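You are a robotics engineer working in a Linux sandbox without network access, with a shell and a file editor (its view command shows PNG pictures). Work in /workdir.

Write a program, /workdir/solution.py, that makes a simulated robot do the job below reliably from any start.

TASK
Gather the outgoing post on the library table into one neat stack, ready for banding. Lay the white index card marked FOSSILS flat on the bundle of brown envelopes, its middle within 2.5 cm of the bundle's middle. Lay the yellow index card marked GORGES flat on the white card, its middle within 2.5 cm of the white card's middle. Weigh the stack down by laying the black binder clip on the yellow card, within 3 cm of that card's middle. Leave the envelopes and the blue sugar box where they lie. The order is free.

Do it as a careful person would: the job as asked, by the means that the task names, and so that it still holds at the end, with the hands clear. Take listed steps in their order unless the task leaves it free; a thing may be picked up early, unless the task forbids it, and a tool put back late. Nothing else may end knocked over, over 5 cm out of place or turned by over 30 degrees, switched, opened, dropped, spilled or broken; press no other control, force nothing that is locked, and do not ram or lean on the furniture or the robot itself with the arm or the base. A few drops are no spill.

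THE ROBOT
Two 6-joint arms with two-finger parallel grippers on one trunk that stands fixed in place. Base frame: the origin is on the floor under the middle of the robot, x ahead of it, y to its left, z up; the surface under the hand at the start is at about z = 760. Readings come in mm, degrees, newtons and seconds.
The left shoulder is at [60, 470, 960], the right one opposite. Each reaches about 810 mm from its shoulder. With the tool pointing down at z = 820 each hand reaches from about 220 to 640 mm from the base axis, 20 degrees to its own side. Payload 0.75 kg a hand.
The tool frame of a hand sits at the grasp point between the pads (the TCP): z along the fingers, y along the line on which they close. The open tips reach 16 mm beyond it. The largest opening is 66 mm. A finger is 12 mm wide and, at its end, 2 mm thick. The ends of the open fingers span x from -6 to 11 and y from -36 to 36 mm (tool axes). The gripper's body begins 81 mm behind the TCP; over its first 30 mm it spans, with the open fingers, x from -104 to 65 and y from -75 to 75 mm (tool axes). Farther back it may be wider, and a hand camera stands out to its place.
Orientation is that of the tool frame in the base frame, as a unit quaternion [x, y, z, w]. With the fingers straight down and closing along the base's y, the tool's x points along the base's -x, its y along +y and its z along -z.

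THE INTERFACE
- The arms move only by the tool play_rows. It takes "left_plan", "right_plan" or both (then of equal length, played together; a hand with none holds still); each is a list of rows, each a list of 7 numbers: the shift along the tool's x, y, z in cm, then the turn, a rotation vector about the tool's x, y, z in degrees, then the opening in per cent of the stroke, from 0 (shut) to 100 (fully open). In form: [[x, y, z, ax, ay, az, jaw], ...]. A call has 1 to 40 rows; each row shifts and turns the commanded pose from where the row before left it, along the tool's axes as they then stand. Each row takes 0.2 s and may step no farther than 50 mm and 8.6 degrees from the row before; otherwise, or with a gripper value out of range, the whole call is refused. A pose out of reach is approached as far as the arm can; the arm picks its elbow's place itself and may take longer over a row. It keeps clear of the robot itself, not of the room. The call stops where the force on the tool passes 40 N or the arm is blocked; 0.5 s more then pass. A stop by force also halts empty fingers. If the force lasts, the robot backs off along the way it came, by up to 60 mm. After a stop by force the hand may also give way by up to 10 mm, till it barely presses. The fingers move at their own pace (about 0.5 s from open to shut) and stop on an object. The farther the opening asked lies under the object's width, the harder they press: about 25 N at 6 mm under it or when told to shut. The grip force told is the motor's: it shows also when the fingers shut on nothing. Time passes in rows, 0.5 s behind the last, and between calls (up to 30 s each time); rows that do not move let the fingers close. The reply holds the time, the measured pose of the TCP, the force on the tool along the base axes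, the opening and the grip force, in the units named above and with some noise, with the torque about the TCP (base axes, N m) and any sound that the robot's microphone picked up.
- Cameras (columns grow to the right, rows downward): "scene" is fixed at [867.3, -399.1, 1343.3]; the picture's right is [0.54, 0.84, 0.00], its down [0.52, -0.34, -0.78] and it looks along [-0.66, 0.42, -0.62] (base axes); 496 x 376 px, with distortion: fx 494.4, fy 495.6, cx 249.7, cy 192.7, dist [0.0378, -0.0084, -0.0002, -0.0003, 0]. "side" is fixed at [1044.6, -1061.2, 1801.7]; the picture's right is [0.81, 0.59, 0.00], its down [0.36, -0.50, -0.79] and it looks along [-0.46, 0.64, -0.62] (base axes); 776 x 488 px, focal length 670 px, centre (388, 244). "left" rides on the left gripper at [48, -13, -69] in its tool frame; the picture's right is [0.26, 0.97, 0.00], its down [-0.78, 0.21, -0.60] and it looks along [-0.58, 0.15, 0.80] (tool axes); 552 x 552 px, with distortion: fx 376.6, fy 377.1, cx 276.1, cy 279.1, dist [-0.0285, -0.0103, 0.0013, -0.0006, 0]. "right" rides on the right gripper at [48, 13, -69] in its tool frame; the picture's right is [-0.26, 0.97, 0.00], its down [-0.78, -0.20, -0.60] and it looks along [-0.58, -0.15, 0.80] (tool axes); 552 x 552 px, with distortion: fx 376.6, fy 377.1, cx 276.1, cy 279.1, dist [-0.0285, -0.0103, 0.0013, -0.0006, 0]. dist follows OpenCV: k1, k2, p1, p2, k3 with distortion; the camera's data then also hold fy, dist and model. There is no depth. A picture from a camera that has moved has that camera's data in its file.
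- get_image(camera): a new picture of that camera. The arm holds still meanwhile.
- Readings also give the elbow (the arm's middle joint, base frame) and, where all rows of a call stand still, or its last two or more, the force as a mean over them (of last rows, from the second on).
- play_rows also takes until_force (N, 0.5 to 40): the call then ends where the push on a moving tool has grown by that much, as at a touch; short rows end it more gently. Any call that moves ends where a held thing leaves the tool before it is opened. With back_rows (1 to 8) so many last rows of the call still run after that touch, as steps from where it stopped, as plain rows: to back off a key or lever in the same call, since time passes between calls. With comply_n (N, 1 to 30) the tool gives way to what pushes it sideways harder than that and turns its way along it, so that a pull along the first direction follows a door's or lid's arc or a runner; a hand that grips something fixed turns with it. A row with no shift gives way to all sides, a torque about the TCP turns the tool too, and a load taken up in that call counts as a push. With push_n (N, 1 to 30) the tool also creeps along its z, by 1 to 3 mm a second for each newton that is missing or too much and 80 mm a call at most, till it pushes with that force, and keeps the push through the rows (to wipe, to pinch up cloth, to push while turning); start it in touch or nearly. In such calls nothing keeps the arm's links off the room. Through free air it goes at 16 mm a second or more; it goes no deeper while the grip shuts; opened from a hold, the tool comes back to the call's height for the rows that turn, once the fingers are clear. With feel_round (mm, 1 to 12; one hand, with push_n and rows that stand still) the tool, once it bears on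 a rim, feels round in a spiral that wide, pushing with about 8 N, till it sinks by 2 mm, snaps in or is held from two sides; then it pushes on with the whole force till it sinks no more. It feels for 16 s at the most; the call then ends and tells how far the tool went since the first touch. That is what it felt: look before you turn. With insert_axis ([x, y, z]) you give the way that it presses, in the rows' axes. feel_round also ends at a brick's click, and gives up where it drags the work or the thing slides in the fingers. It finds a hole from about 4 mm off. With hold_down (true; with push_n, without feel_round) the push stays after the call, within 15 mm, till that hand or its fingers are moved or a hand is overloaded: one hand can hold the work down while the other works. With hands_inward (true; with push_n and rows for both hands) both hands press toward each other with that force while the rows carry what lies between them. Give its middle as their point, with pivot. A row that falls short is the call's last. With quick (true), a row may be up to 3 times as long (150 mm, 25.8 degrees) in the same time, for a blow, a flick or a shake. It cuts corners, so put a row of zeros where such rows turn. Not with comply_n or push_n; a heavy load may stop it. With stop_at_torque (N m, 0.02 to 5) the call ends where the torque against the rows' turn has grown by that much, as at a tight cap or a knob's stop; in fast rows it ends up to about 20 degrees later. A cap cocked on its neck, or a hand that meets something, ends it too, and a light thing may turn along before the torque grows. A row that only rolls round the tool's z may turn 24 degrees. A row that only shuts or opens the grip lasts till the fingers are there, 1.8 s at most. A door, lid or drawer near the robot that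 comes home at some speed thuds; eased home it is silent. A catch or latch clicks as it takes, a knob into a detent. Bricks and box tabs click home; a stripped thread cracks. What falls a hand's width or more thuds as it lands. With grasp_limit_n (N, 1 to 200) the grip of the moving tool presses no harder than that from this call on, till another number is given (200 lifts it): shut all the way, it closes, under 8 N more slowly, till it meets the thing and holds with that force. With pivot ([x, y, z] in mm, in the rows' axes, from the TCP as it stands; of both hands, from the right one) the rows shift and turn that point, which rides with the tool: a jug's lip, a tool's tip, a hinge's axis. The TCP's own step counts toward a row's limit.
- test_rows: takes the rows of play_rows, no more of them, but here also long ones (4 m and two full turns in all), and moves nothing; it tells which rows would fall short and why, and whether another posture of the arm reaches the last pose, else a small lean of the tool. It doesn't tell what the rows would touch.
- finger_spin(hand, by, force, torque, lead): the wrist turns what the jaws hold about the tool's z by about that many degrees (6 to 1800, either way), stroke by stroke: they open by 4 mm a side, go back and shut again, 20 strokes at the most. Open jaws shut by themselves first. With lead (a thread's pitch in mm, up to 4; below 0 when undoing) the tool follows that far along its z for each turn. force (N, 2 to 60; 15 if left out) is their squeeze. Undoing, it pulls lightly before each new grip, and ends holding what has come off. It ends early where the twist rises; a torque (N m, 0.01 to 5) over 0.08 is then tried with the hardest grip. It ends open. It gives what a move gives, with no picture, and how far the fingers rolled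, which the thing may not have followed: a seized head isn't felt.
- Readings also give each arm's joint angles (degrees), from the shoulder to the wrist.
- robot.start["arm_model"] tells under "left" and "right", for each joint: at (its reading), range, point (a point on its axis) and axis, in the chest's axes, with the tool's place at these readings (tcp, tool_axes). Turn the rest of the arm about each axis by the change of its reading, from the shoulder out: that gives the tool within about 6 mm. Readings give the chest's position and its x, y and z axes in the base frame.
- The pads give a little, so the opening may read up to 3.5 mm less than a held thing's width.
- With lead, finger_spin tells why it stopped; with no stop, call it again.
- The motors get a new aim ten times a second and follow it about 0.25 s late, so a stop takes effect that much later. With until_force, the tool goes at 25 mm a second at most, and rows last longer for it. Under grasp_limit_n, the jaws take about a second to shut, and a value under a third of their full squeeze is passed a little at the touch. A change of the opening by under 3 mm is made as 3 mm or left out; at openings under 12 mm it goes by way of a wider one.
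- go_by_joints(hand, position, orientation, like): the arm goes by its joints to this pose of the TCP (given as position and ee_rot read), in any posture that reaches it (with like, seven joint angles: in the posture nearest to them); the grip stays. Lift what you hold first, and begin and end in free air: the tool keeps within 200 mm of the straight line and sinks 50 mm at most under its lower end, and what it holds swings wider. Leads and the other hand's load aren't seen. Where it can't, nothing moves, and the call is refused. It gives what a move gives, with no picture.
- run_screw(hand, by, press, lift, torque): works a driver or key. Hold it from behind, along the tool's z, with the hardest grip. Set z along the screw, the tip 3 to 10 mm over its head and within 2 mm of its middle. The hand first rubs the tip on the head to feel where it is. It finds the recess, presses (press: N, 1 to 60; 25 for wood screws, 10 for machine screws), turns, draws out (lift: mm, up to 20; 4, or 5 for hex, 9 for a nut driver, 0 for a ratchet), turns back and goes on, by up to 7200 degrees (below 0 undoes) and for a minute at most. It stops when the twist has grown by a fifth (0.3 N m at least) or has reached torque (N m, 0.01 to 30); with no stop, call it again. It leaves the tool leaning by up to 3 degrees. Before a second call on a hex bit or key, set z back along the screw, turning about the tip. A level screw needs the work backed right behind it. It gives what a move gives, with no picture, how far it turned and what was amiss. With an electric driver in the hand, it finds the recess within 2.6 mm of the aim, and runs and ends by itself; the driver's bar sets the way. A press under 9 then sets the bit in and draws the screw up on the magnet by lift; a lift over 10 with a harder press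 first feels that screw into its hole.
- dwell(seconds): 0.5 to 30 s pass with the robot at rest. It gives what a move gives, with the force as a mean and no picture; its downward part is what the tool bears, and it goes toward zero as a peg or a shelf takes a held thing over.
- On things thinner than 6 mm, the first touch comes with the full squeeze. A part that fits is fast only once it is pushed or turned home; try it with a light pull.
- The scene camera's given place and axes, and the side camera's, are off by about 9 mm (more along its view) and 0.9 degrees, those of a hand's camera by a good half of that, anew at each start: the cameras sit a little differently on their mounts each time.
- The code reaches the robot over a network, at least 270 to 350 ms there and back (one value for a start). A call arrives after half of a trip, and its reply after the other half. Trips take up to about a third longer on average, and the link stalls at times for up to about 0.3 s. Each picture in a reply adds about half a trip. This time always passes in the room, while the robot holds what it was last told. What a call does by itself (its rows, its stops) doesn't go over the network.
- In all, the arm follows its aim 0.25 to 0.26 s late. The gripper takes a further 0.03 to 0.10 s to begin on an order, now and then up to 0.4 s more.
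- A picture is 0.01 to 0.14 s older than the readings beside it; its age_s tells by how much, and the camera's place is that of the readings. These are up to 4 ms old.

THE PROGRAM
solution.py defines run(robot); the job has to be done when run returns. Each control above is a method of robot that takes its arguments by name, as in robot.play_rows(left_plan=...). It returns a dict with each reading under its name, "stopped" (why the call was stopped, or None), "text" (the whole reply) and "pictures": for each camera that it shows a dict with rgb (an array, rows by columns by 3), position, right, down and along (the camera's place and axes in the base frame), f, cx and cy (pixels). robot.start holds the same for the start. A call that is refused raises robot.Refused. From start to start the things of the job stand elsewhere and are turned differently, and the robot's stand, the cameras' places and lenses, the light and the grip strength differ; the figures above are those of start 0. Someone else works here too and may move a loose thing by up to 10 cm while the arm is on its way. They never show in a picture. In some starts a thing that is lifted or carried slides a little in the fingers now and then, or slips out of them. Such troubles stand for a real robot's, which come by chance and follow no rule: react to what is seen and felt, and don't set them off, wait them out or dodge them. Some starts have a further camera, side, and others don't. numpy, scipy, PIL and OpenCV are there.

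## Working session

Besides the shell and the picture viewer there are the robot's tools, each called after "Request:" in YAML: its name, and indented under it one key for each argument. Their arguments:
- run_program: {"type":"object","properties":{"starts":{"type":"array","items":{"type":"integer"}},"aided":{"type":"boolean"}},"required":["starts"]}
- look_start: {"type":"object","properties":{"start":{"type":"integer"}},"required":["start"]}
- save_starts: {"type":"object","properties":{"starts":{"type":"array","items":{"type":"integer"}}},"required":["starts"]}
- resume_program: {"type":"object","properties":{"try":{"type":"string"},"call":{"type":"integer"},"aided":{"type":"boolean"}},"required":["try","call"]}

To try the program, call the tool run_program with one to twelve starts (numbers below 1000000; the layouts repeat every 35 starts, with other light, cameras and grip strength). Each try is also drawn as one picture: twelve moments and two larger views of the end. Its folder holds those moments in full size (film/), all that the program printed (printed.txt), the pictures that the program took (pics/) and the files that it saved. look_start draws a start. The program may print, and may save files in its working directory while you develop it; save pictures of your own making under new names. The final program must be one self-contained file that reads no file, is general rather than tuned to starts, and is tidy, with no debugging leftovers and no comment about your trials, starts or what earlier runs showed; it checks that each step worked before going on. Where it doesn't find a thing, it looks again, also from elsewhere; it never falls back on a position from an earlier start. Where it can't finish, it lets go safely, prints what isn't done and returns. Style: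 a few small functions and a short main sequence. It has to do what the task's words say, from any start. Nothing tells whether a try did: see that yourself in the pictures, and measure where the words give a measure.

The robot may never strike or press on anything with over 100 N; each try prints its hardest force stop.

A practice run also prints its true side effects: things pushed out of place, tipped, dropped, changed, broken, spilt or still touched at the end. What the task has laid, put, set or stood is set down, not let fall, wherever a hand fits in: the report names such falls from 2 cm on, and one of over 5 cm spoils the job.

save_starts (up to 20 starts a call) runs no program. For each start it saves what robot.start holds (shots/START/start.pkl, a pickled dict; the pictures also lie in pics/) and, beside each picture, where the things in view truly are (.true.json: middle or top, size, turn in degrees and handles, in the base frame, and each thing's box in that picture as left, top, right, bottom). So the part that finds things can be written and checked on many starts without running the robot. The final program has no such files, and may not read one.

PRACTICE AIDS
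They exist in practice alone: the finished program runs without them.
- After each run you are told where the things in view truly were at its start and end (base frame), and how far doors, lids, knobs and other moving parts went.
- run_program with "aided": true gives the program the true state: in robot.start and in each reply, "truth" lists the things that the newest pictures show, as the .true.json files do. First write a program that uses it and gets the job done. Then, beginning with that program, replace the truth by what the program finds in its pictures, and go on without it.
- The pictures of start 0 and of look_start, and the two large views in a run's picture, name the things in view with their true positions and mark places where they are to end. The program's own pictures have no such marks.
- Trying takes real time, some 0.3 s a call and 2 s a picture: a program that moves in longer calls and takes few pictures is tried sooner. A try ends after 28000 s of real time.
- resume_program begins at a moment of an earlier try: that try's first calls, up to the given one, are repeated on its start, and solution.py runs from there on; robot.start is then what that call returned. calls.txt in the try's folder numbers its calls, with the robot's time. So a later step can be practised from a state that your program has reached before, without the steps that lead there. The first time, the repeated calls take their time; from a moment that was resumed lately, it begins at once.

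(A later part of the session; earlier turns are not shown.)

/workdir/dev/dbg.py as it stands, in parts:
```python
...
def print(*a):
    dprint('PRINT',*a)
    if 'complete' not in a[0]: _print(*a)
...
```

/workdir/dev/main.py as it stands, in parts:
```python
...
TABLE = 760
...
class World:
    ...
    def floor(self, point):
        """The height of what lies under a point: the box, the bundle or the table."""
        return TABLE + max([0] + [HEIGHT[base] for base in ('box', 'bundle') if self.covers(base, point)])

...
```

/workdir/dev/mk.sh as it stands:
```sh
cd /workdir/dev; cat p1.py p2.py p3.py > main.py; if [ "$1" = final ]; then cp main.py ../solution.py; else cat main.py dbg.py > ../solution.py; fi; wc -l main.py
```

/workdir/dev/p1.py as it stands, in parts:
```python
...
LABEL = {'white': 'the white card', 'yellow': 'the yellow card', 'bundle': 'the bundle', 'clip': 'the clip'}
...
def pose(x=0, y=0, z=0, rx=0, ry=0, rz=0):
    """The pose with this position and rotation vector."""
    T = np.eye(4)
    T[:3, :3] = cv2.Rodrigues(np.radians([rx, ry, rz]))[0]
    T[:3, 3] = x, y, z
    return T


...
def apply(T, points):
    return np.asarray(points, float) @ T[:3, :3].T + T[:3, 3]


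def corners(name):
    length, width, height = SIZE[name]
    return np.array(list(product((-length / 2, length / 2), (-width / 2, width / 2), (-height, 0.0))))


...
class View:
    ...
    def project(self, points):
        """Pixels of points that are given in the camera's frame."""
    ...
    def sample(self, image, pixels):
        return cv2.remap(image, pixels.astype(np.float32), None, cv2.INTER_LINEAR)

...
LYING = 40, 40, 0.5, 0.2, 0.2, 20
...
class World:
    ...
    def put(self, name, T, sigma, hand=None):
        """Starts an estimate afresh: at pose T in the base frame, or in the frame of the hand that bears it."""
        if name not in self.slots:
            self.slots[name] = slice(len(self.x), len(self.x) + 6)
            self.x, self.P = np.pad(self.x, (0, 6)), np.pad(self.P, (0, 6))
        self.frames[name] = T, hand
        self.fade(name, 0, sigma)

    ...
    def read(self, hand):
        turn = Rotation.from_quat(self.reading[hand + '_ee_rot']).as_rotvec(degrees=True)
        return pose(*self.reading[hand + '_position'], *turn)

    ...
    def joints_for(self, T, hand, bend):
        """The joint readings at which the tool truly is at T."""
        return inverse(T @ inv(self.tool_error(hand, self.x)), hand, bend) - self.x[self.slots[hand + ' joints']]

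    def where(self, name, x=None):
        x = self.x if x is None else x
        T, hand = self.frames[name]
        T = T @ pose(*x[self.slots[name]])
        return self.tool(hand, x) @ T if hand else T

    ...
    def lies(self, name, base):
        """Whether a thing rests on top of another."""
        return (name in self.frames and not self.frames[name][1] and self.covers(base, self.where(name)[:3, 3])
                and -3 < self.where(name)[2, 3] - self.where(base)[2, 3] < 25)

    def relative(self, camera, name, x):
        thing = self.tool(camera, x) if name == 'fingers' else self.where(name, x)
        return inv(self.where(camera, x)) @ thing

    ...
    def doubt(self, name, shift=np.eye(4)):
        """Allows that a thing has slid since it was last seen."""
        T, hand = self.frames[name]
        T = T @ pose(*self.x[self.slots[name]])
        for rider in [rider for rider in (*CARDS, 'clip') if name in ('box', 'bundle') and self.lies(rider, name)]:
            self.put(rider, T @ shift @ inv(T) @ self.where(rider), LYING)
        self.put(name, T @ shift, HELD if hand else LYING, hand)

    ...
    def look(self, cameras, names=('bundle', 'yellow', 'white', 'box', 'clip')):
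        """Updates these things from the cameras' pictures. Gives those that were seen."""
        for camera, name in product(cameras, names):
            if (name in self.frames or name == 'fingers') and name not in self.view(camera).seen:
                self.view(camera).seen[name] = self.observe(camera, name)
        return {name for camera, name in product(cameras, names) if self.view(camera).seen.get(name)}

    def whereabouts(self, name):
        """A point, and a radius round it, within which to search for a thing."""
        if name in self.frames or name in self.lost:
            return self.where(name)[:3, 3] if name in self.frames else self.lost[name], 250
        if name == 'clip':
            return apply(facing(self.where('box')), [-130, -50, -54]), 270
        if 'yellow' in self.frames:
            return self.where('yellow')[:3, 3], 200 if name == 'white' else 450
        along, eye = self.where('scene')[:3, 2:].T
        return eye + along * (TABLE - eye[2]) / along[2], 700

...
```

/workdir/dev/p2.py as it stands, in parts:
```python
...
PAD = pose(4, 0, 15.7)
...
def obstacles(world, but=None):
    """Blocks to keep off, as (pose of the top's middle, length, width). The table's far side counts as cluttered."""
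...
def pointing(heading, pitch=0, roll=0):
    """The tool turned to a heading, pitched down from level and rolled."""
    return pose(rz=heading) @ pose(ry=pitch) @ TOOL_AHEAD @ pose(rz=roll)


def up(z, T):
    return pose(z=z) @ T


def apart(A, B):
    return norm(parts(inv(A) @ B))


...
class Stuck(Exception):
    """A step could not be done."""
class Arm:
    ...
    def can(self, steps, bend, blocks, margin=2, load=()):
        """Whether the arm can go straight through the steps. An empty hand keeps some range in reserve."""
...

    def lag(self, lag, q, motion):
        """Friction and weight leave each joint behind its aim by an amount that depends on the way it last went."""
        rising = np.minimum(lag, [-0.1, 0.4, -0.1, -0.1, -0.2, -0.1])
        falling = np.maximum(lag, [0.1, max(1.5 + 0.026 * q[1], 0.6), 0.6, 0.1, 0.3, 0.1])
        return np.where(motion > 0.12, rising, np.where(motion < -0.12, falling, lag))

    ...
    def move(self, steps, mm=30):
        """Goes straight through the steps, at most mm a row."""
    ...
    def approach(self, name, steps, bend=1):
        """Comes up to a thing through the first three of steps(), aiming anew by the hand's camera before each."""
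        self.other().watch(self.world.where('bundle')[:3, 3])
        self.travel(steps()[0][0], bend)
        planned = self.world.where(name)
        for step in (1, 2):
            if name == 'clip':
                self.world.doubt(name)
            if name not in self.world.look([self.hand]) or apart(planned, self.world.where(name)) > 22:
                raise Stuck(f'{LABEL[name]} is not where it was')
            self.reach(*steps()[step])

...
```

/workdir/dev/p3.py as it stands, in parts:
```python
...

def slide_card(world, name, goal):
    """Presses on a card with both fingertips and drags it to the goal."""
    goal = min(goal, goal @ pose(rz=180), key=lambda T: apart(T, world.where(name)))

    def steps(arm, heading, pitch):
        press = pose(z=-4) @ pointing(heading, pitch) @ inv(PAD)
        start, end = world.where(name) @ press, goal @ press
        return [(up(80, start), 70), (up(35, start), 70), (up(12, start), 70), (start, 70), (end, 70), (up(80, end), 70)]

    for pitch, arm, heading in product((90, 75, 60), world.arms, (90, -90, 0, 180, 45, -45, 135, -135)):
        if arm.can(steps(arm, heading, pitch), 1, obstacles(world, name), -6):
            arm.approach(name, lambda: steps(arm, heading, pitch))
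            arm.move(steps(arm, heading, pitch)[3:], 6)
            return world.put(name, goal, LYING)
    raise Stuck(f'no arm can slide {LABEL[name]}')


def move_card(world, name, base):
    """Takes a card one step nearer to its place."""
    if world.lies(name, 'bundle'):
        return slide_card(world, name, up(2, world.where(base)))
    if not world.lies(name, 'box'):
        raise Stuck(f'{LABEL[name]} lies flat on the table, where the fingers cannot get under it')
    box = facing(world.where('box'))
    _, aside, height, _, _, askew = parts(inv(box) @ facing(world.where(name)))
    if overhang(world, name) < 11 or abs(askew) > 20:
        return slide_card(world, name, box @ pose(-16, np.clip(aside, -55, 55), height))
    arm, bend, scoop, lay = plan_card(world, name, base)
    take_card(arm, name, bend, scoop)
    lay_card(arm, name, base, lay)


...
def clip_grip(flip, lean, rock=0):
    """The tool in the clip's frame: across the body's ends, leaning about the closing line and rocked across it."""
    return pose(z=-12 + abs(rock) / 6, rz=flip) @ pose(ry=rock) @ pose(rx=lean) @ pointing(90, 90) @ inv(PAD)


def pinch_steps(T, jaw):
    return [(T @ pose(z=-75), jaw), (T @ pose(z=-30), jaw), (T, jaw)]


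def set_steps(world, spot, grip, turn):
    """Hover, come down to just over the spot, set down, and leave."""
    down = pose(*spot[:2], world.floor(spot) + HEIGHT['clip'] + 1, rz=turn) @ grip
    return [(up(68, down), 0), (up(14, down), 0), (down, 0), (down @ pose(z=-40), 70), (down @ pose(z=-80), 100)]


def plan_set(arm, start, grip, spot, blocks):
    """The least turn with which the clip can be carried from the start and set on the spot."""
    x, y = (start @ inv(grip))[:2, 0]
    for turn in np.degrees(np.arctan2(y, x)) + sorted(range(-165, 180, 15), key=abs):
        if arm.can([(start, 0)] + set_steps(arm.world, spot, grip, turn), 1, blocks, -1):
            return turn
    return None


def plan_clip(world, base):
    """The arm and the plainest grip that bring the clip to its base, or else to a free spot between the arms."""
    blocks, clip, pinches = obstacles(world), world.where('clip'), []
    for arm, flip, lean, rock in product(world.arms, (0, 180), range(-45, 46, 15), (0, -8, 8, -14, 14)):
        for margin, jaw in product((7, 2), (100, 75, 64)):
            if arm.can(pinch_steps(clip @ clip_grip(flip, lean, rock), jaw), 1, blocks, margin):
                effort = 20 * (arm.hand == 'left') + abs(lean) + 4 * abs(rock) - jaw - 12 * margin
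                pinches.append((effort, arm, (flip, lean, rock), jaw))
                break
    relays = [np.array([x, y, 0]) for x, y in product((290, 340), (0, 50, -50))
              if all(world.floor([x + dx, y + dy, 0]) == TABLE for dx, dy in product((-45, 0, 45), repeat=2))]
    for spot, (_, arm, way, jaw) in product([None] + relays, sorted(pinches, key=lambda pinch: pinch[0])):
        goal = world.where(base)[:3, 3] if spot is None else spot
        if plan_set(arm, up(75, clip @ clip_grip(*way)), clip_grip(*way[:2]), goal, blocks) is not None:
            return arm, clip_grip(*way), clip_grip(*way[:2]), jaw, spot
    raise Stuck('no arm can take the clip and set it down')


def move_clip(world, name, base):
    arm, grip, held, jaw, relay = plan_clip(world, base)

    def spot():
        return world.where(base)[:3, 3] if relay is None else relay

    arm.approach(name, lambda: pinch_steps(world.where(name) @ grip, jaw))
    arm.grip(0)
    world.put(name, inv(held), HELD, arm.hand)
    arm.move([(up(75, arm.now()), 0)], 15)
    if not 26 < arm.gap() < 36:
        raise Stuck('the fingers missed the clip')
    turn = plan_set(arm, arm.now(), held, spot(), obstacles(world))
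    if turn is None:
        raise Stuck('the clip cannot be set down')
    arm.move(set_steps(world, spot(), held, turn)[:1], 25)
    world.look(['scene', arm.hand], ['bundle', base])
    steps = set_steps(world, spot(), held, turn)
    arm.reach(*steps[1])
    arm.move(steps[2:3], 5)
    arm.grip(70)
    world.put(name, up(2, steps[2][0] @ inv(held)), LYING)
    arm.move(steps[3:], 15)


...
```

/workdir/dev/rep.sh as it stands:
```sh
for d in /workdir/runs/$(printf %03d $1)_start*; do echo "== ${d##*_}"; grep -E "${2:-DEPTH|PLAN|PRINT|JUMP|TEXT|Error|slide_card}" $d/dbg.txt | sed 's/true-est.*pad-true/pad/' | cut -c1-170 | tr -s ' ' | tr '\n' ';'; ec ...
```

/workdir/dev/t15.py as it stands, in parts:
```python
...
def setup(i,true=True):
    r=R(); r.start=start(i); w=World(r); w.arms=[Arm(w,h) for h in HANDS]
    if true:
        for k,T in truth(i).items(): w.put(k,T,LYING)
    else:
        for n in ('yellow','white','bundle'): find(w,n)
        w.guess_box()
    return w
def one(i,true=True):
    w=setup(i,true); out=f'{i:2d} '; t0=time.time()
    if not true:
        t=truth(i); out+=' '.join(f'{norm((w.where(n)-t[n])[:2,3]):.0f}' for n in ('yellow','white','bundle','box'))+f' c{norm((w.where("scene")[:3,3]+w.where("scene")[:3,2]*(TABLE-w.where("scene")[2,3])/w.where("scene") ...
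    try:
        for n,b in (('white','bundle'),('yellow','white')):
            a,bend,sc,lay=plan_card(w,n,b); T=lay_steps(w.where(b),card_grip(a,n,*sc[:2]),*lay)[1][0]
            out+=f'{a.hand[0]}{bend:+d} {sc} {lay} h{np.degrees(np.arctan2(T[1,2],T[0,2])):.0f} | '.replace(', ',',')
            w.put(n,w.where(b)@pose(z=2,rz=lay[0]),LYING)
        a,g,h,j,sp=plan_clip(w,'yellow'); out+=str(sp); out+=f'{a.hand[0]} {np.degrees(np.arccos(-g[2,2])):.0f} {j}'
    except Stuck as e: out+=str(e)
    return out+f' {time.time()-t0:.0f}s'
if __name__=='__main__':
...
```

View /tmp/a.png

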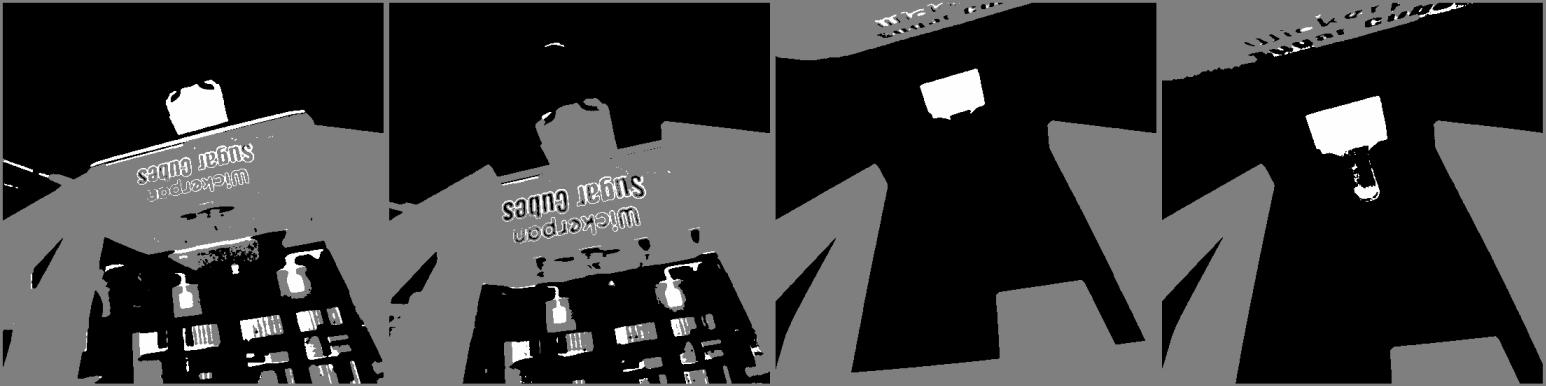

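```bash
cd /workdir/dev && cp p1.py p1_v3.py && cp p2.py p2_v3.py && cp p3.py p3_v3.py && python3 - <<'E'
def sub(f,a,b):
    s=open(f).read(); assert s.count(a)==1,(f,a,s.count(a)); open(f,'w').write(s.replace(a,b))
sub('p1.py','''    def whereabouts(self, name):''','''    def gone(self, camera, name):
        """Whether a camera shows something else where a thing should be."""
        view, points = self.view(camera), apply(self.relative(camera, name, self.x), corners(name) / 2)
        return view.sample(view.maps[name], view.project(points[None])).mean() < -0.2

    def whereabouts(self, name):''')
sub('p2.py','''            if name not in self.world.look([self.hand]) or apart(planned, self.world.where(name)) > 22:
                raise''','''            self.world.look([self.hand])
            if self.world.gone(self.hand, name) or apart(planned, self.world.where(name)) > 22:
                raise''')
sub('p2.py','''    def lag(self, lag, q, motion):''','''    def strain(self, T):
        """A cost for a wound-up wrist, and for an elbow so straight that friction reads as a large force."""
        q = self.world.joints_for(T, self.hand, 1)
        return np.nan_to_num(np.maximum([55 - q[2], abs(q[5]) - 150], 0).sum(), nan=99)

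    def lag(self, lag, q, motion):''')
sub('p3.py','''    x, y = (start @ inv(grip))[:2, 0]
    for turn in np.degrees(np.arctan2(y, x)) + sorted(range(-165, 180, 15), key=abs):
        if arm.can([(start, 0)] + set_steps(arm.world, spot, grip, turn), 1, blocks, -1):
            return turn
    return None
''','''    x, y = (start @ inv(grip))[:2, 0]
    ways = {turn: set_steps(arm.world, spot, grip, np.degrees(np.arctan2(y, x)) + turn) for turn in range(-165, 180, 15)}
    for turn in sorted(ways, key=lambda turn: abs(turn) / 10 + arm.strain(ways[turn][0][0])):
        if arm.can([(start, 0)] + ways[turn], 1, blocks, -1):
            return np.degrees(np.arctan2(y, x)) + turn
    return None
''')
sub('p3.py','''                effort = 20 * (arm.hand == 'left') + abs(lean) + 4 * abs(rock) - jaw - 12 * margin
''','''                effort = 20 * (arm.hand == 'left') + abs(lean) + 4 * abs(rock) - jaw - 12 * margin
                effort += 2 * arm.strain(up(75, clip @ clip_grip(flip, lean, rock)))
''')
a=open('p3.py').read(); i=a.index('def slide_card'); j=a.index('def move_card')
open('p3.py','w').write(a[:i]+'''def slide_card(world, name, goal):
    """Presses on a card with the fingertips and slides it to the goal. On another card it presses where it juts out."""
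    card, blocks, spot, jaw = world.where(name), obstacles(world, name), np.zeros(2), 70
    goal = min(goal, goal @ pose(rz=180), key=lambda T: apart(T, card))
    if name == 'yellow' and world.lies('white', 'bundle') and world.lies(name, 'bundle'):
        shift = (inv(card) @ goal)[:2, 3]
        spot, goal, jaw = -shift / max(abs(shift) / (56, 31)), card @ pose(*0.6 * shift), 15

    def steps(heading, pitch):
        press = pose(*spot, -7) @ pointing(heading, pitch) @ inv(PAD)
        start, end = world.where(name) @ press, goal @ press
        return [(T, jaw) for T in (up(80, start), up(45, start), up(16, start), start, end, up(80, end))]

    ways = [(arm.strain(steps(heading, pitch)[0][0]) - pitch / 2, arm, heading, pitch)
            for arm, heading, pitch in product(world.arms, range(-180, 180, 45), (90, 75, 60))
            if arm.can(steps(heading, pitch), 1, blocks, -9)]
    if not ways:
        raise Stuck(f'no arm can slide {LABEL[name]}')
    _, arm, *way = min(ways, key=lambda way: way[0])
    arm.approach(name, lambda: steps(*way))
    arm.move(steps(*way)[3:], 6)
    world.put(name, goal, LYING)
    if world.lies('white', 'bundle'):
        world.doubt('white')


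'''+a[j:])
E
cat > t26.py <<'E'
from t15 import *
for i in list(map(int,sys.argv[1:])) or range(35):
    w=setup(i); t0=time.time()
    w.put('white',up(2,w.where('bundle')),LYING); w.put('yellow',up(4,w.where('bundle')),LYING)
    out=f'{i:2d}'
    for k in range(2):
        a,g,h,j,sp=plan_clip(w,'yellow'); T=w.where('clip')@g; goal=w.where('yellow')[:3,3] if sp is None else sp
        turn=plan_set(a,up(75,T),h,goal,obstacles(w)); S=set_steps(w,goal,h,turn)
        q=[w.joints_for(X,a.hand,1) for X in (T,up(75,T),S[0][0],S[2][0])]
        out+=f' | {a.hand[0]} lean {np.degrees(np.arccos(-g[2,2])):.0f} jaw {j} elbow {[int(x[2]) for x in q]} q6 {[int(x[5]) for x in q[1:3]]}'
        if sp is None: break
        w.put('clip',S[2][0]@inv(h),LYING)
    print(out,f'{time.time()-t0:.0f}s',flush=True)
E
export OMP_NUM_THREADS=1 OPENBLAS_NUM_THREADS=1; python3 t26.py
```

```text
 0 | r lean 0 jaw 100 elbow [67, 63, 100, 103] q6 [-103, -127] 1s
 1 | r lean 15 jaw 100 elbow [54, 51, 85, 88] q6 [101, 74] 1s
 2 | r lean 0 jaw 100 elbow [59, 55, 86, 89] q6 [140, 126] 1s
 3 | r lean 15 jaw 75 elbow [61, 58, 90, 92] q6 [-123, -140] 1s
 4 | r lean 8 jaw 100 elbow [52, 48, 103, 106] q6 [-91, -103] 1s
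 5 | r lean 0 jaw 100 elbow [58, 55, 90, 93] q6 [116, 104] 1s
 6 | r lean 0 jaw 100 elbow [61, 57, 104, 107] q6 [136, 109] 1s
 7 | r lean 15 jaw 100 elbow [68, 66, 104, 107] q6 [-41, -71] 1s
 8 | r lean 0 jaw 100 elbow [59, 55, 90, 93] q6 [26, 16] 1s
 9 | r lean 0 jaw 100 elbow [107, 104, 76, 79] q6 [106, 67] 1s
10 | r lean 30 jaw 100 elbow [55, 53, 112, 113] q6 [-104, -95] 1s
11 | r lean 15 jaw 100 elbow [55, 52, 89, 92] q6 [96, 69] 1s
12 | l lean 15 jaw 100 elbow [104, 102, 36, 42] q6 [96, 138] 1s
13 | r lean 20 jaw 64 elbow [70, 67, 113, 115] q6 [-26, -62] 1s
14 | r lean 15 jaw 100 elbow [92, 89, 94, 97] q6 [-14, -42] 1s
15 | r lean 0 jaw 100 elbow [88, 85, 77, 80] q6 [-118, -150] 1s
16 | r lean 30 jaw 100 elbow [43, 40, 107, 109] q6 [85, 84] 1s
17 | l lean 30 jaw 100 elbow [121, 119, 39, 43] q6 [92, -1] 1s
18 | r lean 15 jaw 100 elbow [66, 63, 100, 103] q6 [0, -7] 1s
19 | r lean 0 jaw 100 elbow [50, 45, 90, 93] q6 [-111, -130] 1s
20 | r lean 8 jaw 100 elbow [58, 54, 86, 89] q6 [-117, -144] 1s
21 | l lean 17 jaw 64 elbow [110, 107, 27, 35] q6 [-25, -13] 1s
22 | r lean 0 jaw 100 elbow [91, 88, 67, 71] q6 [-60, -84] 1s
23 | r lean 30 jaw 100 elbow [60, 58, 108, 110] q6 [-80, -117] 1s
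24 | r lean 15 jaw 100 elbow [60, 57, 106, 108] q6 [74, 64] 1s
25 | r lean 0 jaw 100 elbow [64, 61, 103, 106] q6 [-57, -79] 1s
26 | r lean 0 jaw 100 elbow [71, 67, 71, 74] q6 [85, 51] 1s
27 | r lean 0 jaw 100 elbow [46, 41, 101, 104] q6 [14, -6] 1s
28 | r lean 15 jaw 100 elbow [91, 89, 108, 111] q6 [-78, -101] 1s
29 | r lean 0 jaw 100 elbow [79, 76, 90, 93] q6 [-123, -144] 1s
30 | r lean 15 jaw 100 elbow [67, 64, 100, 103] q6 [148, 108] 1s
31 | r lean 0 jaw 100 elbow [55, 50, 90, 93] q6 [-123, -137] 1s
32 | l lean 30 jaw 100 elbow [112, 110, 53, 55] q6 [74, 2] 1s
33 | r lean 0 jaw 100 elbow [69, 65, 86, 89] q6 [81, 53] 1s
34 | r lean 14 jaw 75 elbow [48, 44, 82, 85] q6 [-99, -134] 1s
```

```bash
cd /workdir/dev && python3 - <<'E'
a=open('p3.py').read(); i=a.index('def plan_set'); j=a.index('def move_clip')
open('p3.py','w').write(a[:i]+'''def plan_set(arm, start, grip, spot, blocks, most_strain=np.inf):
    """The easiest turn with which the clip can be carried from the start and set on the spot."""
    x, y = (start @ inv(grip))[:2, 0]
    yaw = np.degrees(np.arctan2(y, x))
    strain = {turn: arm.strain(set_steps(arm.world, spot, grip, turn)[0][0]) for turn in yaw + np.arange(-165, 180, 15)}
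    for turn in sorted(strain, key=lambda turn: strain[turn] + abs(turn - yaw) / 10):
        if strain[turn] < most_strain and arm.can([(start, 0)] + set_steps(arm.world, spot, grip, turn), 1, blocks, -1):
            return turn
    return None


def plan_clip(world, base):
    """The arm and the plainest grip that bring the clip to its base, or else to a free spot between the arms."""
    blocks, clip, pinches = obstacles(world), world.where('clip'), []
    for arm, flip, lean, rock in product(world.arms, (0, 180), range(-45, 46, 15), (0, -8, 8, -14, 14)):
        T = clip @ clip_grip(flip, lean, rock)
        for margin, jaw in product((7, 2), (100, 75, 64)):
            if arm.can(pinch_steps(T, jaw), 1, blocks, margin):
                effort = 2 * arm.strain(up(75, T)) + 20 * (arm.hand == 'left') + abs(lean) + 4 * abs(rock)
                pinches.append((effort - jaw - 12 * margin, arm, (flip, lean, rock), jaw))
                break
    pinches.sort(key=lambda pinch: pinch[0])
    relays = [np.array([x, y, 0]) for x, y in product((290, 340), (0, 50, -50)) if norm(clip[:2, 3] - (315, 0)) > 75
              and all(world.floor([x + dx, y + dy, 0]) == TABLE for dx, dy in product((-45, 0, 45), repeat=2))]
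    for most_strain, relay, (_, arm, way, jaw) in product((14, 40), [None] + relays, pinches):
        spot = world.where(base)[:3, 3] if relay is None else relay
        if plan_set(arm, up(75, clip @ clip_grip(*way)), clip_grip(*way[:2]), spot, blocks, most_strain) is not None:
            return arm, clip_grip(*way), clip_grip(*way[:2]), jaw, relay
    raise Stuck('no arm can take the clip and set it down')


'''+a[j:])
E
export OMP_NUM_THREADS=1 OPENBLAS_NUM_THREADS=1; python3 t26.py 12 17 21 32 7 8 16; cat t23.py
```

```text
12 | r lean 8 jaw 100 elbow [52, 48, 88, 91] q6 [18, 4] 1s
17 | l lean 0 jaw 100 elbow [106, 104, 69, 72] q6 [-132, -116] | r lean 0 jaw 100 elbow [72, 69, 80, 83] q6 [-114, -133] 1s
21 | l lean 30 jaw 64 elbow [117, 116, 62, 64] q6 [-63, -19] 1s
32 | l lean 30 jaw 100 elbow [112, 110, 53, 55] q6 [74, 2] 1s
 7 | r lean 15 jaw 100 elbow [68, 66, 104, 107] q6 [-41, -71] 1s
 8 | r lean 0 jaw 100 elbow [59, 55, 90, 93] q6 [26, 16] 1s
16 | r lean 30 jaw 100 elbow [43, 40, 107, 109] q6 [85, 84] 1s
from t15 import *
rng=np.random.default_rng(1); res={}
def gapto(w,C):
    P=apply(C,lattice((-16,-10,0),(16,42,0))); d=[]
    for n in ('box','bundle'):
        L=apply(inv(w.where(n)),P); o=abs(L[:,:2])-np.array(SIZE[n][:2])/2; d.append((norm(np.maximum(o,0),axis=1)+np.minimum(o.max(1),0)).min())
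    return d,P[:,0].min()
for i in range(35):
    w=setup(i); C0=w.where('clip'); w.put('white',up(2,w.where('bundle')),LYING); w.put('yellow',up(4,w.where('bundle')),LYING)
    k=0
    while k<4:
        a=rng.uniform(0,6.28); r=rng.uniform(40,100)*(k>0); C=pose(r*np.cos(a),r*np.sin(a))@C0; d,x=gapto(w,C)
        if k and (min(d)<5 or x<205): continue
        k+=1; w.put('clip',C,LYING); t0=time.time()
        try:
            a,g,h,j,sp=plan_clip(w,'yellow'); key='direct' if sp is None else 'relay'
            if sp is not None:
                w.put('clip',pose(*sp[:2],777)@pose(*0*sp,*parts(C)[3:]),LYING); key+='+'+str(plan_clip(w,'yellow')[4] is None)
        except Stuck: key='none'
        res[key]=res.get(key,0)+1
        if key!='direct': print(i,k,key,C[:2,3],np.degrees(np.arctan2(C[1,0],C[0,0])).round(),np.array(d),f'{time.time()-t0:.0f}s')
print(res)
```

```bash
cd /workdir/dev && export OMP_NUM_THREADS=1 OPENBLAS_NUM_THREADS=1; grep -n "most_strain\|def gone\|def strain\|juts out" p1.py p2.py p3.py | cut -c1-140; timeout 550 python3 t23.py
```

```text
p1.py:349:    def gone(self, camera, name):
p2.py:106:    def strain(self, T):
p3.py:9:    """How far a card's near end juts out over the box."""
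p3.py:113:    """Presses on a card with the fingertips and slides it to the goal. On another card it presses where it juts out."""
p3.py:170:def plan_set(arm, start, grip, spot, blocks, most_strain=np.inf):
p3.py:176:        if strain[turn] < most_strain and arm.can([(start, 0)] + set_steps(arm.world, spot, grip, turn), 1, blocks, -1):
p3.py:194:    for most_strain, relay, (_, arm, way, jaw) in product((14, 40), [None] + relays, pinches):
p3.py:196:        if plan_set(arm, up(75, clip @ clip_grip(*way)), clip_grip(*way[:2]), spot, blocks, most_strain) is not None:
16 4 relay+True [276.  140.1] -97.0 [107.4 195. ] 1s
17 1 relay+True [334.5 165.7] 89.0 [ 31.2 156.1] 1s
17 2 relay+True [287.  215.2] 89.0 [ 78.7 216.1] 1s
17 3 relay+True [275.9 141.8] 89.0 [ 89.8 154.6] 1s
34 2 relay+True [283.6 169.9] 75.0 [129.6 298.2] 1s
34 3 relay+True [304.7 167.1] 75.0 [108.5 286.1] 1s
{'direct': 134, 'relay+True': 6}
```

```bash
cd /workdir/dev && sh mk.sh && cat fault.py >> ../solution.py && python3 -m py_compile ../solution.py && echo ok
```

```text
883 main.py
ok
```

Request:
run_program:
  starts: [5,6,17,1]
  aided: true

```text
start 5: the program ran to its end; ended at 229 s after 163 calls; force stops 0; side effects: envelope bundle was pushed out of place; picture: runs/015_start5/film.png
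truly, at the start (base frame, mm): index card middle [420.0, 205.0, 815.0], turned 0.0 degrees; bundle of envelopes middle [385.0, -149.0, 767.0], turned -172.0 degrees; index card middle [420.0, 115.0, 815.0], turned 0.0 degrees; binder clip middle [355.0, 10.0, 768.0], turned 30.0 degrees; sugar box middle [433.0, 170.0, 787.0], turned -90.0 degrees; mug middle [590.0, -260.0, 807.0], turned -70.0 degrees; eraser middle [530.0, 390.0, 766.0], turned -90.0 degrees; teaspoon middle [490.0, -370.0, 767.0], turned -85.0 degrees; kitchen scale tare button middle [694.0, 35.0, 779.0], slid to -0.0 (shut 0.0, open 2.0); milk jug middle [750.0, -110.0, 810.0], turned 90.0 degrees
truly, at the end (base frame, mm): index card middle [441.0, -4.0, 775.0], turned 3.0 degrees; bundle of envelopes middle [436.0, -15.0, 767.0], turned -173.0 degrees; index card middle [432.0, -31.0, 778.0], turned 2.0 degrees; binder clip middle [368.0, 60.0, 768.0], turned 7.0 degrees; sugar box middle [433.0, 170.0, 787.0], turned -90.0 degrees; mug middle [590.0, -260.0, 807.0], turned -70.0 degrees; kitchen scale tare button middle [694.0, 35.0, 779.0], slid to -0.0 (shut 0.0, open 2.0); milk jug middle [750.0, -110.0, 810.0], turned 90.0 degrees; teaspoon middle [490.0, -370.0, 767.0], turned -85.0 degrees; eraser middle [530.0, 390.0, 766.0], turned -90.0 degrees; kettle switch middle [717.0, -281.0, 798.0], turned to 0.0 degrees (shut 0.0, open 14.0); mug middle [640.0, -400.0, 807.0], turned -120.0 degrees; kitchen scale middle [780.0, 90.0, 769.0], turned -90.0 degrees; kettle lid middle [824.0, -256.0, 975.0], turned to -0.0 degrees (shut 0.0, open 82.0)
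truly, parts that move: kitchen scale tare button slides from 0 (shut) to 2 (open) mm: -0 at the start, -0 to -0 on the way, -0 at the end; kettle switch turns from 0 (shut) to 14 (open) degrees: 0 at the start, 0 to 0 on the way, 0 at the end; kettle lid turns from 0 (shut) to 82 (open) degrees: -0 at the start, -0 to -0 on the way, -0 at the end
Trouble: the white card is not where it was
Trouble: the yellow card is not where it was
Not in place: the yellow card, the clip

start 6: the program ran to its end; ended at 160 s after 104 calls; force stops 0; side effects: none; picture: runs/015_start6/film.png
truly, at the start (base frame, mm): index card middle [470.0, 75.0, 815.0], turned 0.0 degrees; bundle of envelopes middle [370.0, -211.0, 767.0], turned 67.0 degrees; index card middle [470.0, -15.0, 815.0], turned 0.0 degrees; binder clip middle [274.0, 52.0, 768.0], turned 20.0 degrees; sugar box middle [483.0, 40.0, 787.0], turned -90.0 degrees; mug middle [640.0, -310.0, 807.0], turned -70.0 degrees; eraser middle [580.0, 260.0, 766.0], turned -90.0 degrees; teaspoon middle [540.0, -420.0, 767.0], turned -85.0 degrees; middle table drawer middle [411.0, -50.0, 653.0], slid to 0.0 (shut 0.0, open 281.0); mug middle [690.0, -450.0, 807.0], turned -120.0 degrees; kettle switch middle [767.0, -331.0, 798.0], turned to 0.0 degrees (shut 0.0, open 14.0); milk jug middle [800.0, -160.0, 810.0], turned 90.0 degrees; kitchen scale tare button middle [744.0, -15.0, 779.0], slid to -0.0 (shut 0.0, open 2.0); ink pad middle [800.0, 230.0, 768.0], turned -90.0 degrees
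truly, at the end (base frame, mm): index card middle [369.0, -214.0, 775.0], turned 66.0 degrees; bundle of envelopes middle [370.0, -211.0, 767.0], turned 67.0 degrees; index card middle [370.0, -219.0, 778.0], turned 65.0 degrees; binder clip middle [364.0, -204.0, 787.0], turned 28.0 degrees; middle table drawer middle [411.0, -50.0, 653.0], slid to 0.0 (shut 0.0, open 281.0); mug middle [640.0, -310.0, 807.0], turned -70.0 degrees; sugar box middle [483.0, 40.0, 787.0], turned -90.0 degrees; teaspoon middle [540.0, -420.0, 767.0], turned -85.0 degrees; mug middle [690.0, -450.0, 807.0], turned -120.0 degrees; kettle switch middle [767.0, -331.0, 798.0], turned to 0.0 degrees (shut 0.0, open 14.0); right table drawer middle [411.0, -583.0, 653.0], slid to 0.0 (shut 0.0, open 281.0); kitchen scale tare button middle [744.0, -15.0, 779.0], slid to -0.0 (shut 0.0, open 2.0); milk jug middle [800.0, -160.0, 810.0], turned 90.0 degrees; eraser middle [580.0, 260.0, 766.0], turned -90.0 degrees
truly, parts that move: middle table drawer slides from 0 (shut) to 281 (open) mm: 0 at the start, 0 to 0 on the way, 0 at the end; kettle switch turns from 0 (shut) to 14 (open) degrees: 0 at the start, 0 to 0 on the way, 0 at the end; kitchen scale tare button slides from 0 (shut) to 2 (open) mm: -0 at the start, -0 to -0 on the way, -0 at the end; right table drawer slides from 0 (shut) to 281 (open) mm: 0 at the start, 0 to 0 on the way, 0 at the end
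Trouble: the clip is not where it was

start 17: the program ran to its end; ended at 158 s after 99 calls; force stops 0; side effects: none; picture: runs/015_start17/film.png
truly, at the start (base frame, mm): index card middle [419.0, 195.0, 815.0], turned 0.0 degrees; bundle of envelopes middle [407.0, -123.0, 767.0], turned -99.0 degrees; index card middle [419.0, 105.0, 815.0], turned 0.0 degrees; binder clip middle [318.0, 166.0, 768.0], turned 89.0 degrees; sugar box middle [432.0, 160.0, 787.0], turned -90.0 degrees; eraser middle [530.0, 380.0, 766.0], turned -90.0 degrees; mug middle [640.0, -310.0, 807.0], turned -70.0 degrees; kitchen scale tare button middle [744.0, -15.0, 779.0], slid to -0.0 (shut 0.0, open 2.0)
truly, at the end (base frame, mm): index card middle [408.0, -133.0, 775.0], turned -88.0 degrees; bundle of envelopes middle [407.0, -123.0, 767.0], turned -99.0 degrees; index card middle [408.0, -135.0, 778.0], turned -88.0 degrees; binder clip middle [395.0, -134.0, 787.0], turned 89.0 degrees; mug middle [640.0, -310.0, 807.0], turned -70.0 degrees; sugar box middle [432.0, 160.0, 787.0], turned -90.0 degrees; teaspoon middle [540.0, -420.0, 767.0], turned -85.0 degrees; kitchen scale tare button middle [744.0, -15.0, 779.0], slid to -0.0 (shut 0.0, open 2.0); eraser middle [530.0, 380.0, 766.0], turned -90.0 degrees; milk jug middle [800.0, -160.0, 810.0], turned 90.0 degrees; kettle switch middle [767.0, -331.0, 798.0], turned to 0.0 degrees (shut 0.0, open 14.0); mug middle [690.0, -450.0, 807.0], turned -120.0 degrees
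truly, parts that move: kitchen scale tare button slides from 0 (shut) to 2 (open) mm: -0 at the start, -0 to -0 on the way, -0 at the end; kettle switch turns from 0 (shut) to 14 (open) degrees: 0 at the start, 0 to 0 on the way, 0 at the end

start 1: the program ran to its end; ended at 136 s after 86 calls; force stops 0; side effects: none; picture: runs/015_start1/film.png
truly, at the start (base frame, mm): index card middle [470.0, 155.0, 815.0], turned 0.0 degrees; bundle of envelopes middle [422.0, -175.0, 767.0], turned -14.0 degrees; index card middle [470.0, 65.0, 815.0], turned 0.0 degrees; binder clip middle [346.0, 29.0, 768.0], turned -139.0 degrees; sugar box middle [483.0, 120.0, 787.0], turned -90.0 degrees; eraser middle [580.0, 340.0, 766.0], turned -90.0 degrees
truly, at the end (base frame, mm): index card middle [425.0, -176.0, 775.0], turned -16.0 degrees; bundle of envelopes middle [422.0, -175.0, 767.0], turned -14.0 degrees; index card middle [423.0, -175.0, 778.0], turned -15.0 degrees; binder clip middle [433.0, -183.0, 787.0], turned -125.0 degrees; sugar box middle [483.0, 120.0, 787.0], turned -90.0 degrees; mug middle [640.0, -410.0, 807.0], turned -70.0 degrees; kitchen scale tare button middle [744.0, -115.0, 779.0], slid to -0.0 (shut 0.0, open 2.0); milk jug middle [800.0, -260.0, 810.0], turned 90.0 degrees; teaspoon middle [540.0, -520.0, 767.0], turned -85.0 degrees; eraser middle [580.0, 340.0, 766.0], turned -90.0 degrees; kitchen scale middle [830.0, -60.0, 769.0], turned -90.0 degrees; kettle switch middle [767.0, -431.0, 798.0], turned to 0.0 degrees (shut 0.0, open 14.0)
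truly, parts that move: kitchen scale tare button slides from 0 (shut) to 2 (open) mm: -0 at the start, -0 to -0 on the way, -0 at the end; kettle switch turns from 0 (shut) to 14 (open) degrees: 0 at the start, 0 to 0 on the way, 0 at the end
Trouble: the clip is not where it was
```

```bash
cd /workdir/dev && grep -E "TRUE|PRINT|slide_card|JUMP|PLAN" ../runs/015_start5/dbg.txt | cut -c1-100 | tr -s ' ' | tr '\n' ';' | cut -c1-5000; echo; echo; sh rep.sh 15 "PRINT|slide_card|PLAN|TEXT"; echo; grep -A14 "slide_card" ../runs/015_start6/dbg.txt | grep -E "TRUE|slide" | tr -s ' ' | tr '\n' ';'
```

```text
PRINT FAULT ['yellow_off']; TRUE index card [420 205 815] 0 tilt 0; TRUE bundle of envelopes [ 385 -149 767] -172 tilt 0; TRUE index card [420 115 815] 0 tilt 0; TRUE binder clip [355 10 768] 30 tilt 0; TRUE sugar box [433 170 787] -90 tilt 0; PLAN r -1 (40, 0, 24) (0, 30) oh 19; TRUE index card [427 205 837] 0 tilt 22; TRUE index card [425 204 864] 0 tilt 23; TRUE index card [ 386 -143 878] 9 tilt 30; TRUE index card [ 383 -147 870] 8 tilt 31; TRUE index card [ 382 -146 869] 9 tilt 31; TRUE index card [ 381 -148 820] 8 tilt 31; TRUE index card [ 382 -149 818] 7 tilt 30; TRUE index card [ 383 -148 808] 8 tilt 30; TRUE index card [ 383 -149 803] 8 tilt 27; TRUE index card [ 384 -150 775] 9 tilt 0; PLAN r -1 (35, 0, 24) (0, 30) oh 20; TRUE index card [427 115 839] -1 tilt 23; TRUE index card [425 115 866] -1 tilt 23; TRUE index card [ 404 -157 879] 8 tilt 30; TRUE index card [ 404 -159 872] 8 tilt 31; TRUE index card [ 404 -160 870] 8 tilt 31; TRUE index card [ 406 -164 825] 9 tilt 29; TRUE index card [ 403 -161 821] 9 tilt 29; TRUE index card [ 402 -160 821] 10 tilt 29; TRUE index card [ 406 -162 811] 9 tilt 29; TRUE index card [ 407 -162 811] 9 tilt 29; TRUE index card [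 407 -162 804] 9 tilt 29; TRUE index card [ 389 -165 785] 8 tilt 7; TRUE index card [ 378 -179 778] 13 tilt 0;> slide_card yellow; TRUE index card [ 390 -134 775] 8 tilt 0; TRUE bundle of envelopes [ 390 -134 767] -173 tilt 0; TRUE index card [ 383 -162 778] 11 tilt 0; JUMP scene bundle (384,-136,773;7);> slide_card yellow; TRUE index card [ 397 -117 775] 8 tilt 0; TRUE bundle of envelopes [ 397 -118 767] -173 tilt 0; TRUE index card [ 389 -145 778] 11 tilt 0; JUMP scene bundle (391,-120,773;7);> slide_card yellow; TRUE index card [ 403 -100 775] 7 tilt 0; TRUE bundle of envelopes [ 402 -103 767] -173 tilt 0; TRUE index card [ 396 -128 778] 10 tilt 0; JUMP scene bundle (397,-104,772;7);> slide_card yellow; TRUE index card [410 -85 775] 6 tilt 0; TRUE bundle of envelopes [409 -89 767] -173 tilt 0; TRUE index card [ 403 -113 778] 9 tilt 0; JUMP scene bundle (403,-90,772;6);> slide_card yellow; TRUE index card [416 -68 775] 6 tilt 0; TRUE bundle of envelopes [414 -73 767] -173 tilt 0; TRUE index card [408 -96 778] 8 tilt 0; JUMP scene bundle (409,-75,772;7);> slide_card yellow; TRUE index card [422 -52 775] 5 tilt 0; TRUE bundle of envelopes [420 -59 767] -173 tilt 0; TRUE index card [414 -81 778] 6 tilt 0; TRUE binder clip [358 21 768] 22 tilt 0; JUMP scene bundle (415,-61,772;6);> slide_card yellow; TRUE index card [427 -36 775] 6 tilt 0; TRUE bundle of envelopes [425 -44 767] -173 tilt 0; TRUE index card [419 -64 778] 6 tilt 0; TRUE binder clip [362 33 768] 9 tilt 0; JUMP scene bundle (420,-45,772;7);> slide_card yellow; TRUE index card [434 -18 775] 5 tilt 0; TRUE bundle of envelopes [432 -27 767] -173 tilt 0; TRUE index card [426 -46 778] 5 tilt 0; TRUE binder clip [366 49 768] 7 tilt 0; JUMP scene bundle (427,-29,772;7);> slide_card yellow; TRUE index card [441 -4 775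] 3 tilt 0; TRUE bundle of envelopes [436 -15 767] -173 tilt 0; TRUE index card [432 -31 778] 2 tilt 0; TRUE binder clip [368 60 768] 7 tilt 0;> slide_card white;PRINT Trouble: the white card is not where it was; JUMP scene bundle (431,-17,773;7);> slide_card yellow;PRINT Trouble: the yellow card is not where it was;PRINT Not in place: the yellow card, the clip;


== start1
PRINT FAULT ['white_off']; PLAN r -1 (35, 0, 24) (0, 30) oh 19;> slide_card white; PLAN r -1 (35, 0, 24) (0, 30) oh 18; PLAN r [ 0. 0.3 -1. ] 100;PRINT Trouble: the clip is not where it was; PLAN r [ 0. 0. -1.] 100;PRINT The stack is complete.;
== start17
PRINT FAULT [None]; PLAN r 1 (35, 0, 24) (190, 45) oh 18; PLAN r -1 (35, 0, 24) (0, 45) oh 21; PLAN l [ 0. 0. -1.] 100; PLAN r [ 0. 0. -1.] 100;PRINT The stack is complete.;
== start5
PRINT FAULT ['yellow_off']; PLAN r -1 (40, 0, 24) (0, 30) oh 19; PLAN r -1 (35, 0, 24) (0, 30) oh 20;> slide_card yellow;> slide_card yellow;> slide_card yellow;> slide_card yellow;> slide_card yellow;> slide_card yellow;> slide_card yellow;> slide_card yellow;> slide_card yellow;> slide_card white;PRINT Trouble: the white card is not where it was;> slide_card yellow;PRINT Trouble: the yellow card is not where it was;PRINT Not in place: the yellow card, the clip;
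== start6
PRINT FAULT ['pushed'];> slide_card white;> slide_card white; PLAN r -1 (35, 0, 24) (0, 30) oh 16; PLAN r -1 (35, 0, 24) (0, 30) oh 19; PLAN r [ 0. 0. -1.] 100;PRINT Trouble: the clip is not where it was; PLAN r [-0. -0. -1.] 100;PRINT The stack is complete.;

> slide_card white; TRUE index card [482 77 815] -7 tilt 0;> slide_card white; TRUE index card [473 76 815] -2 tilt 0;
```

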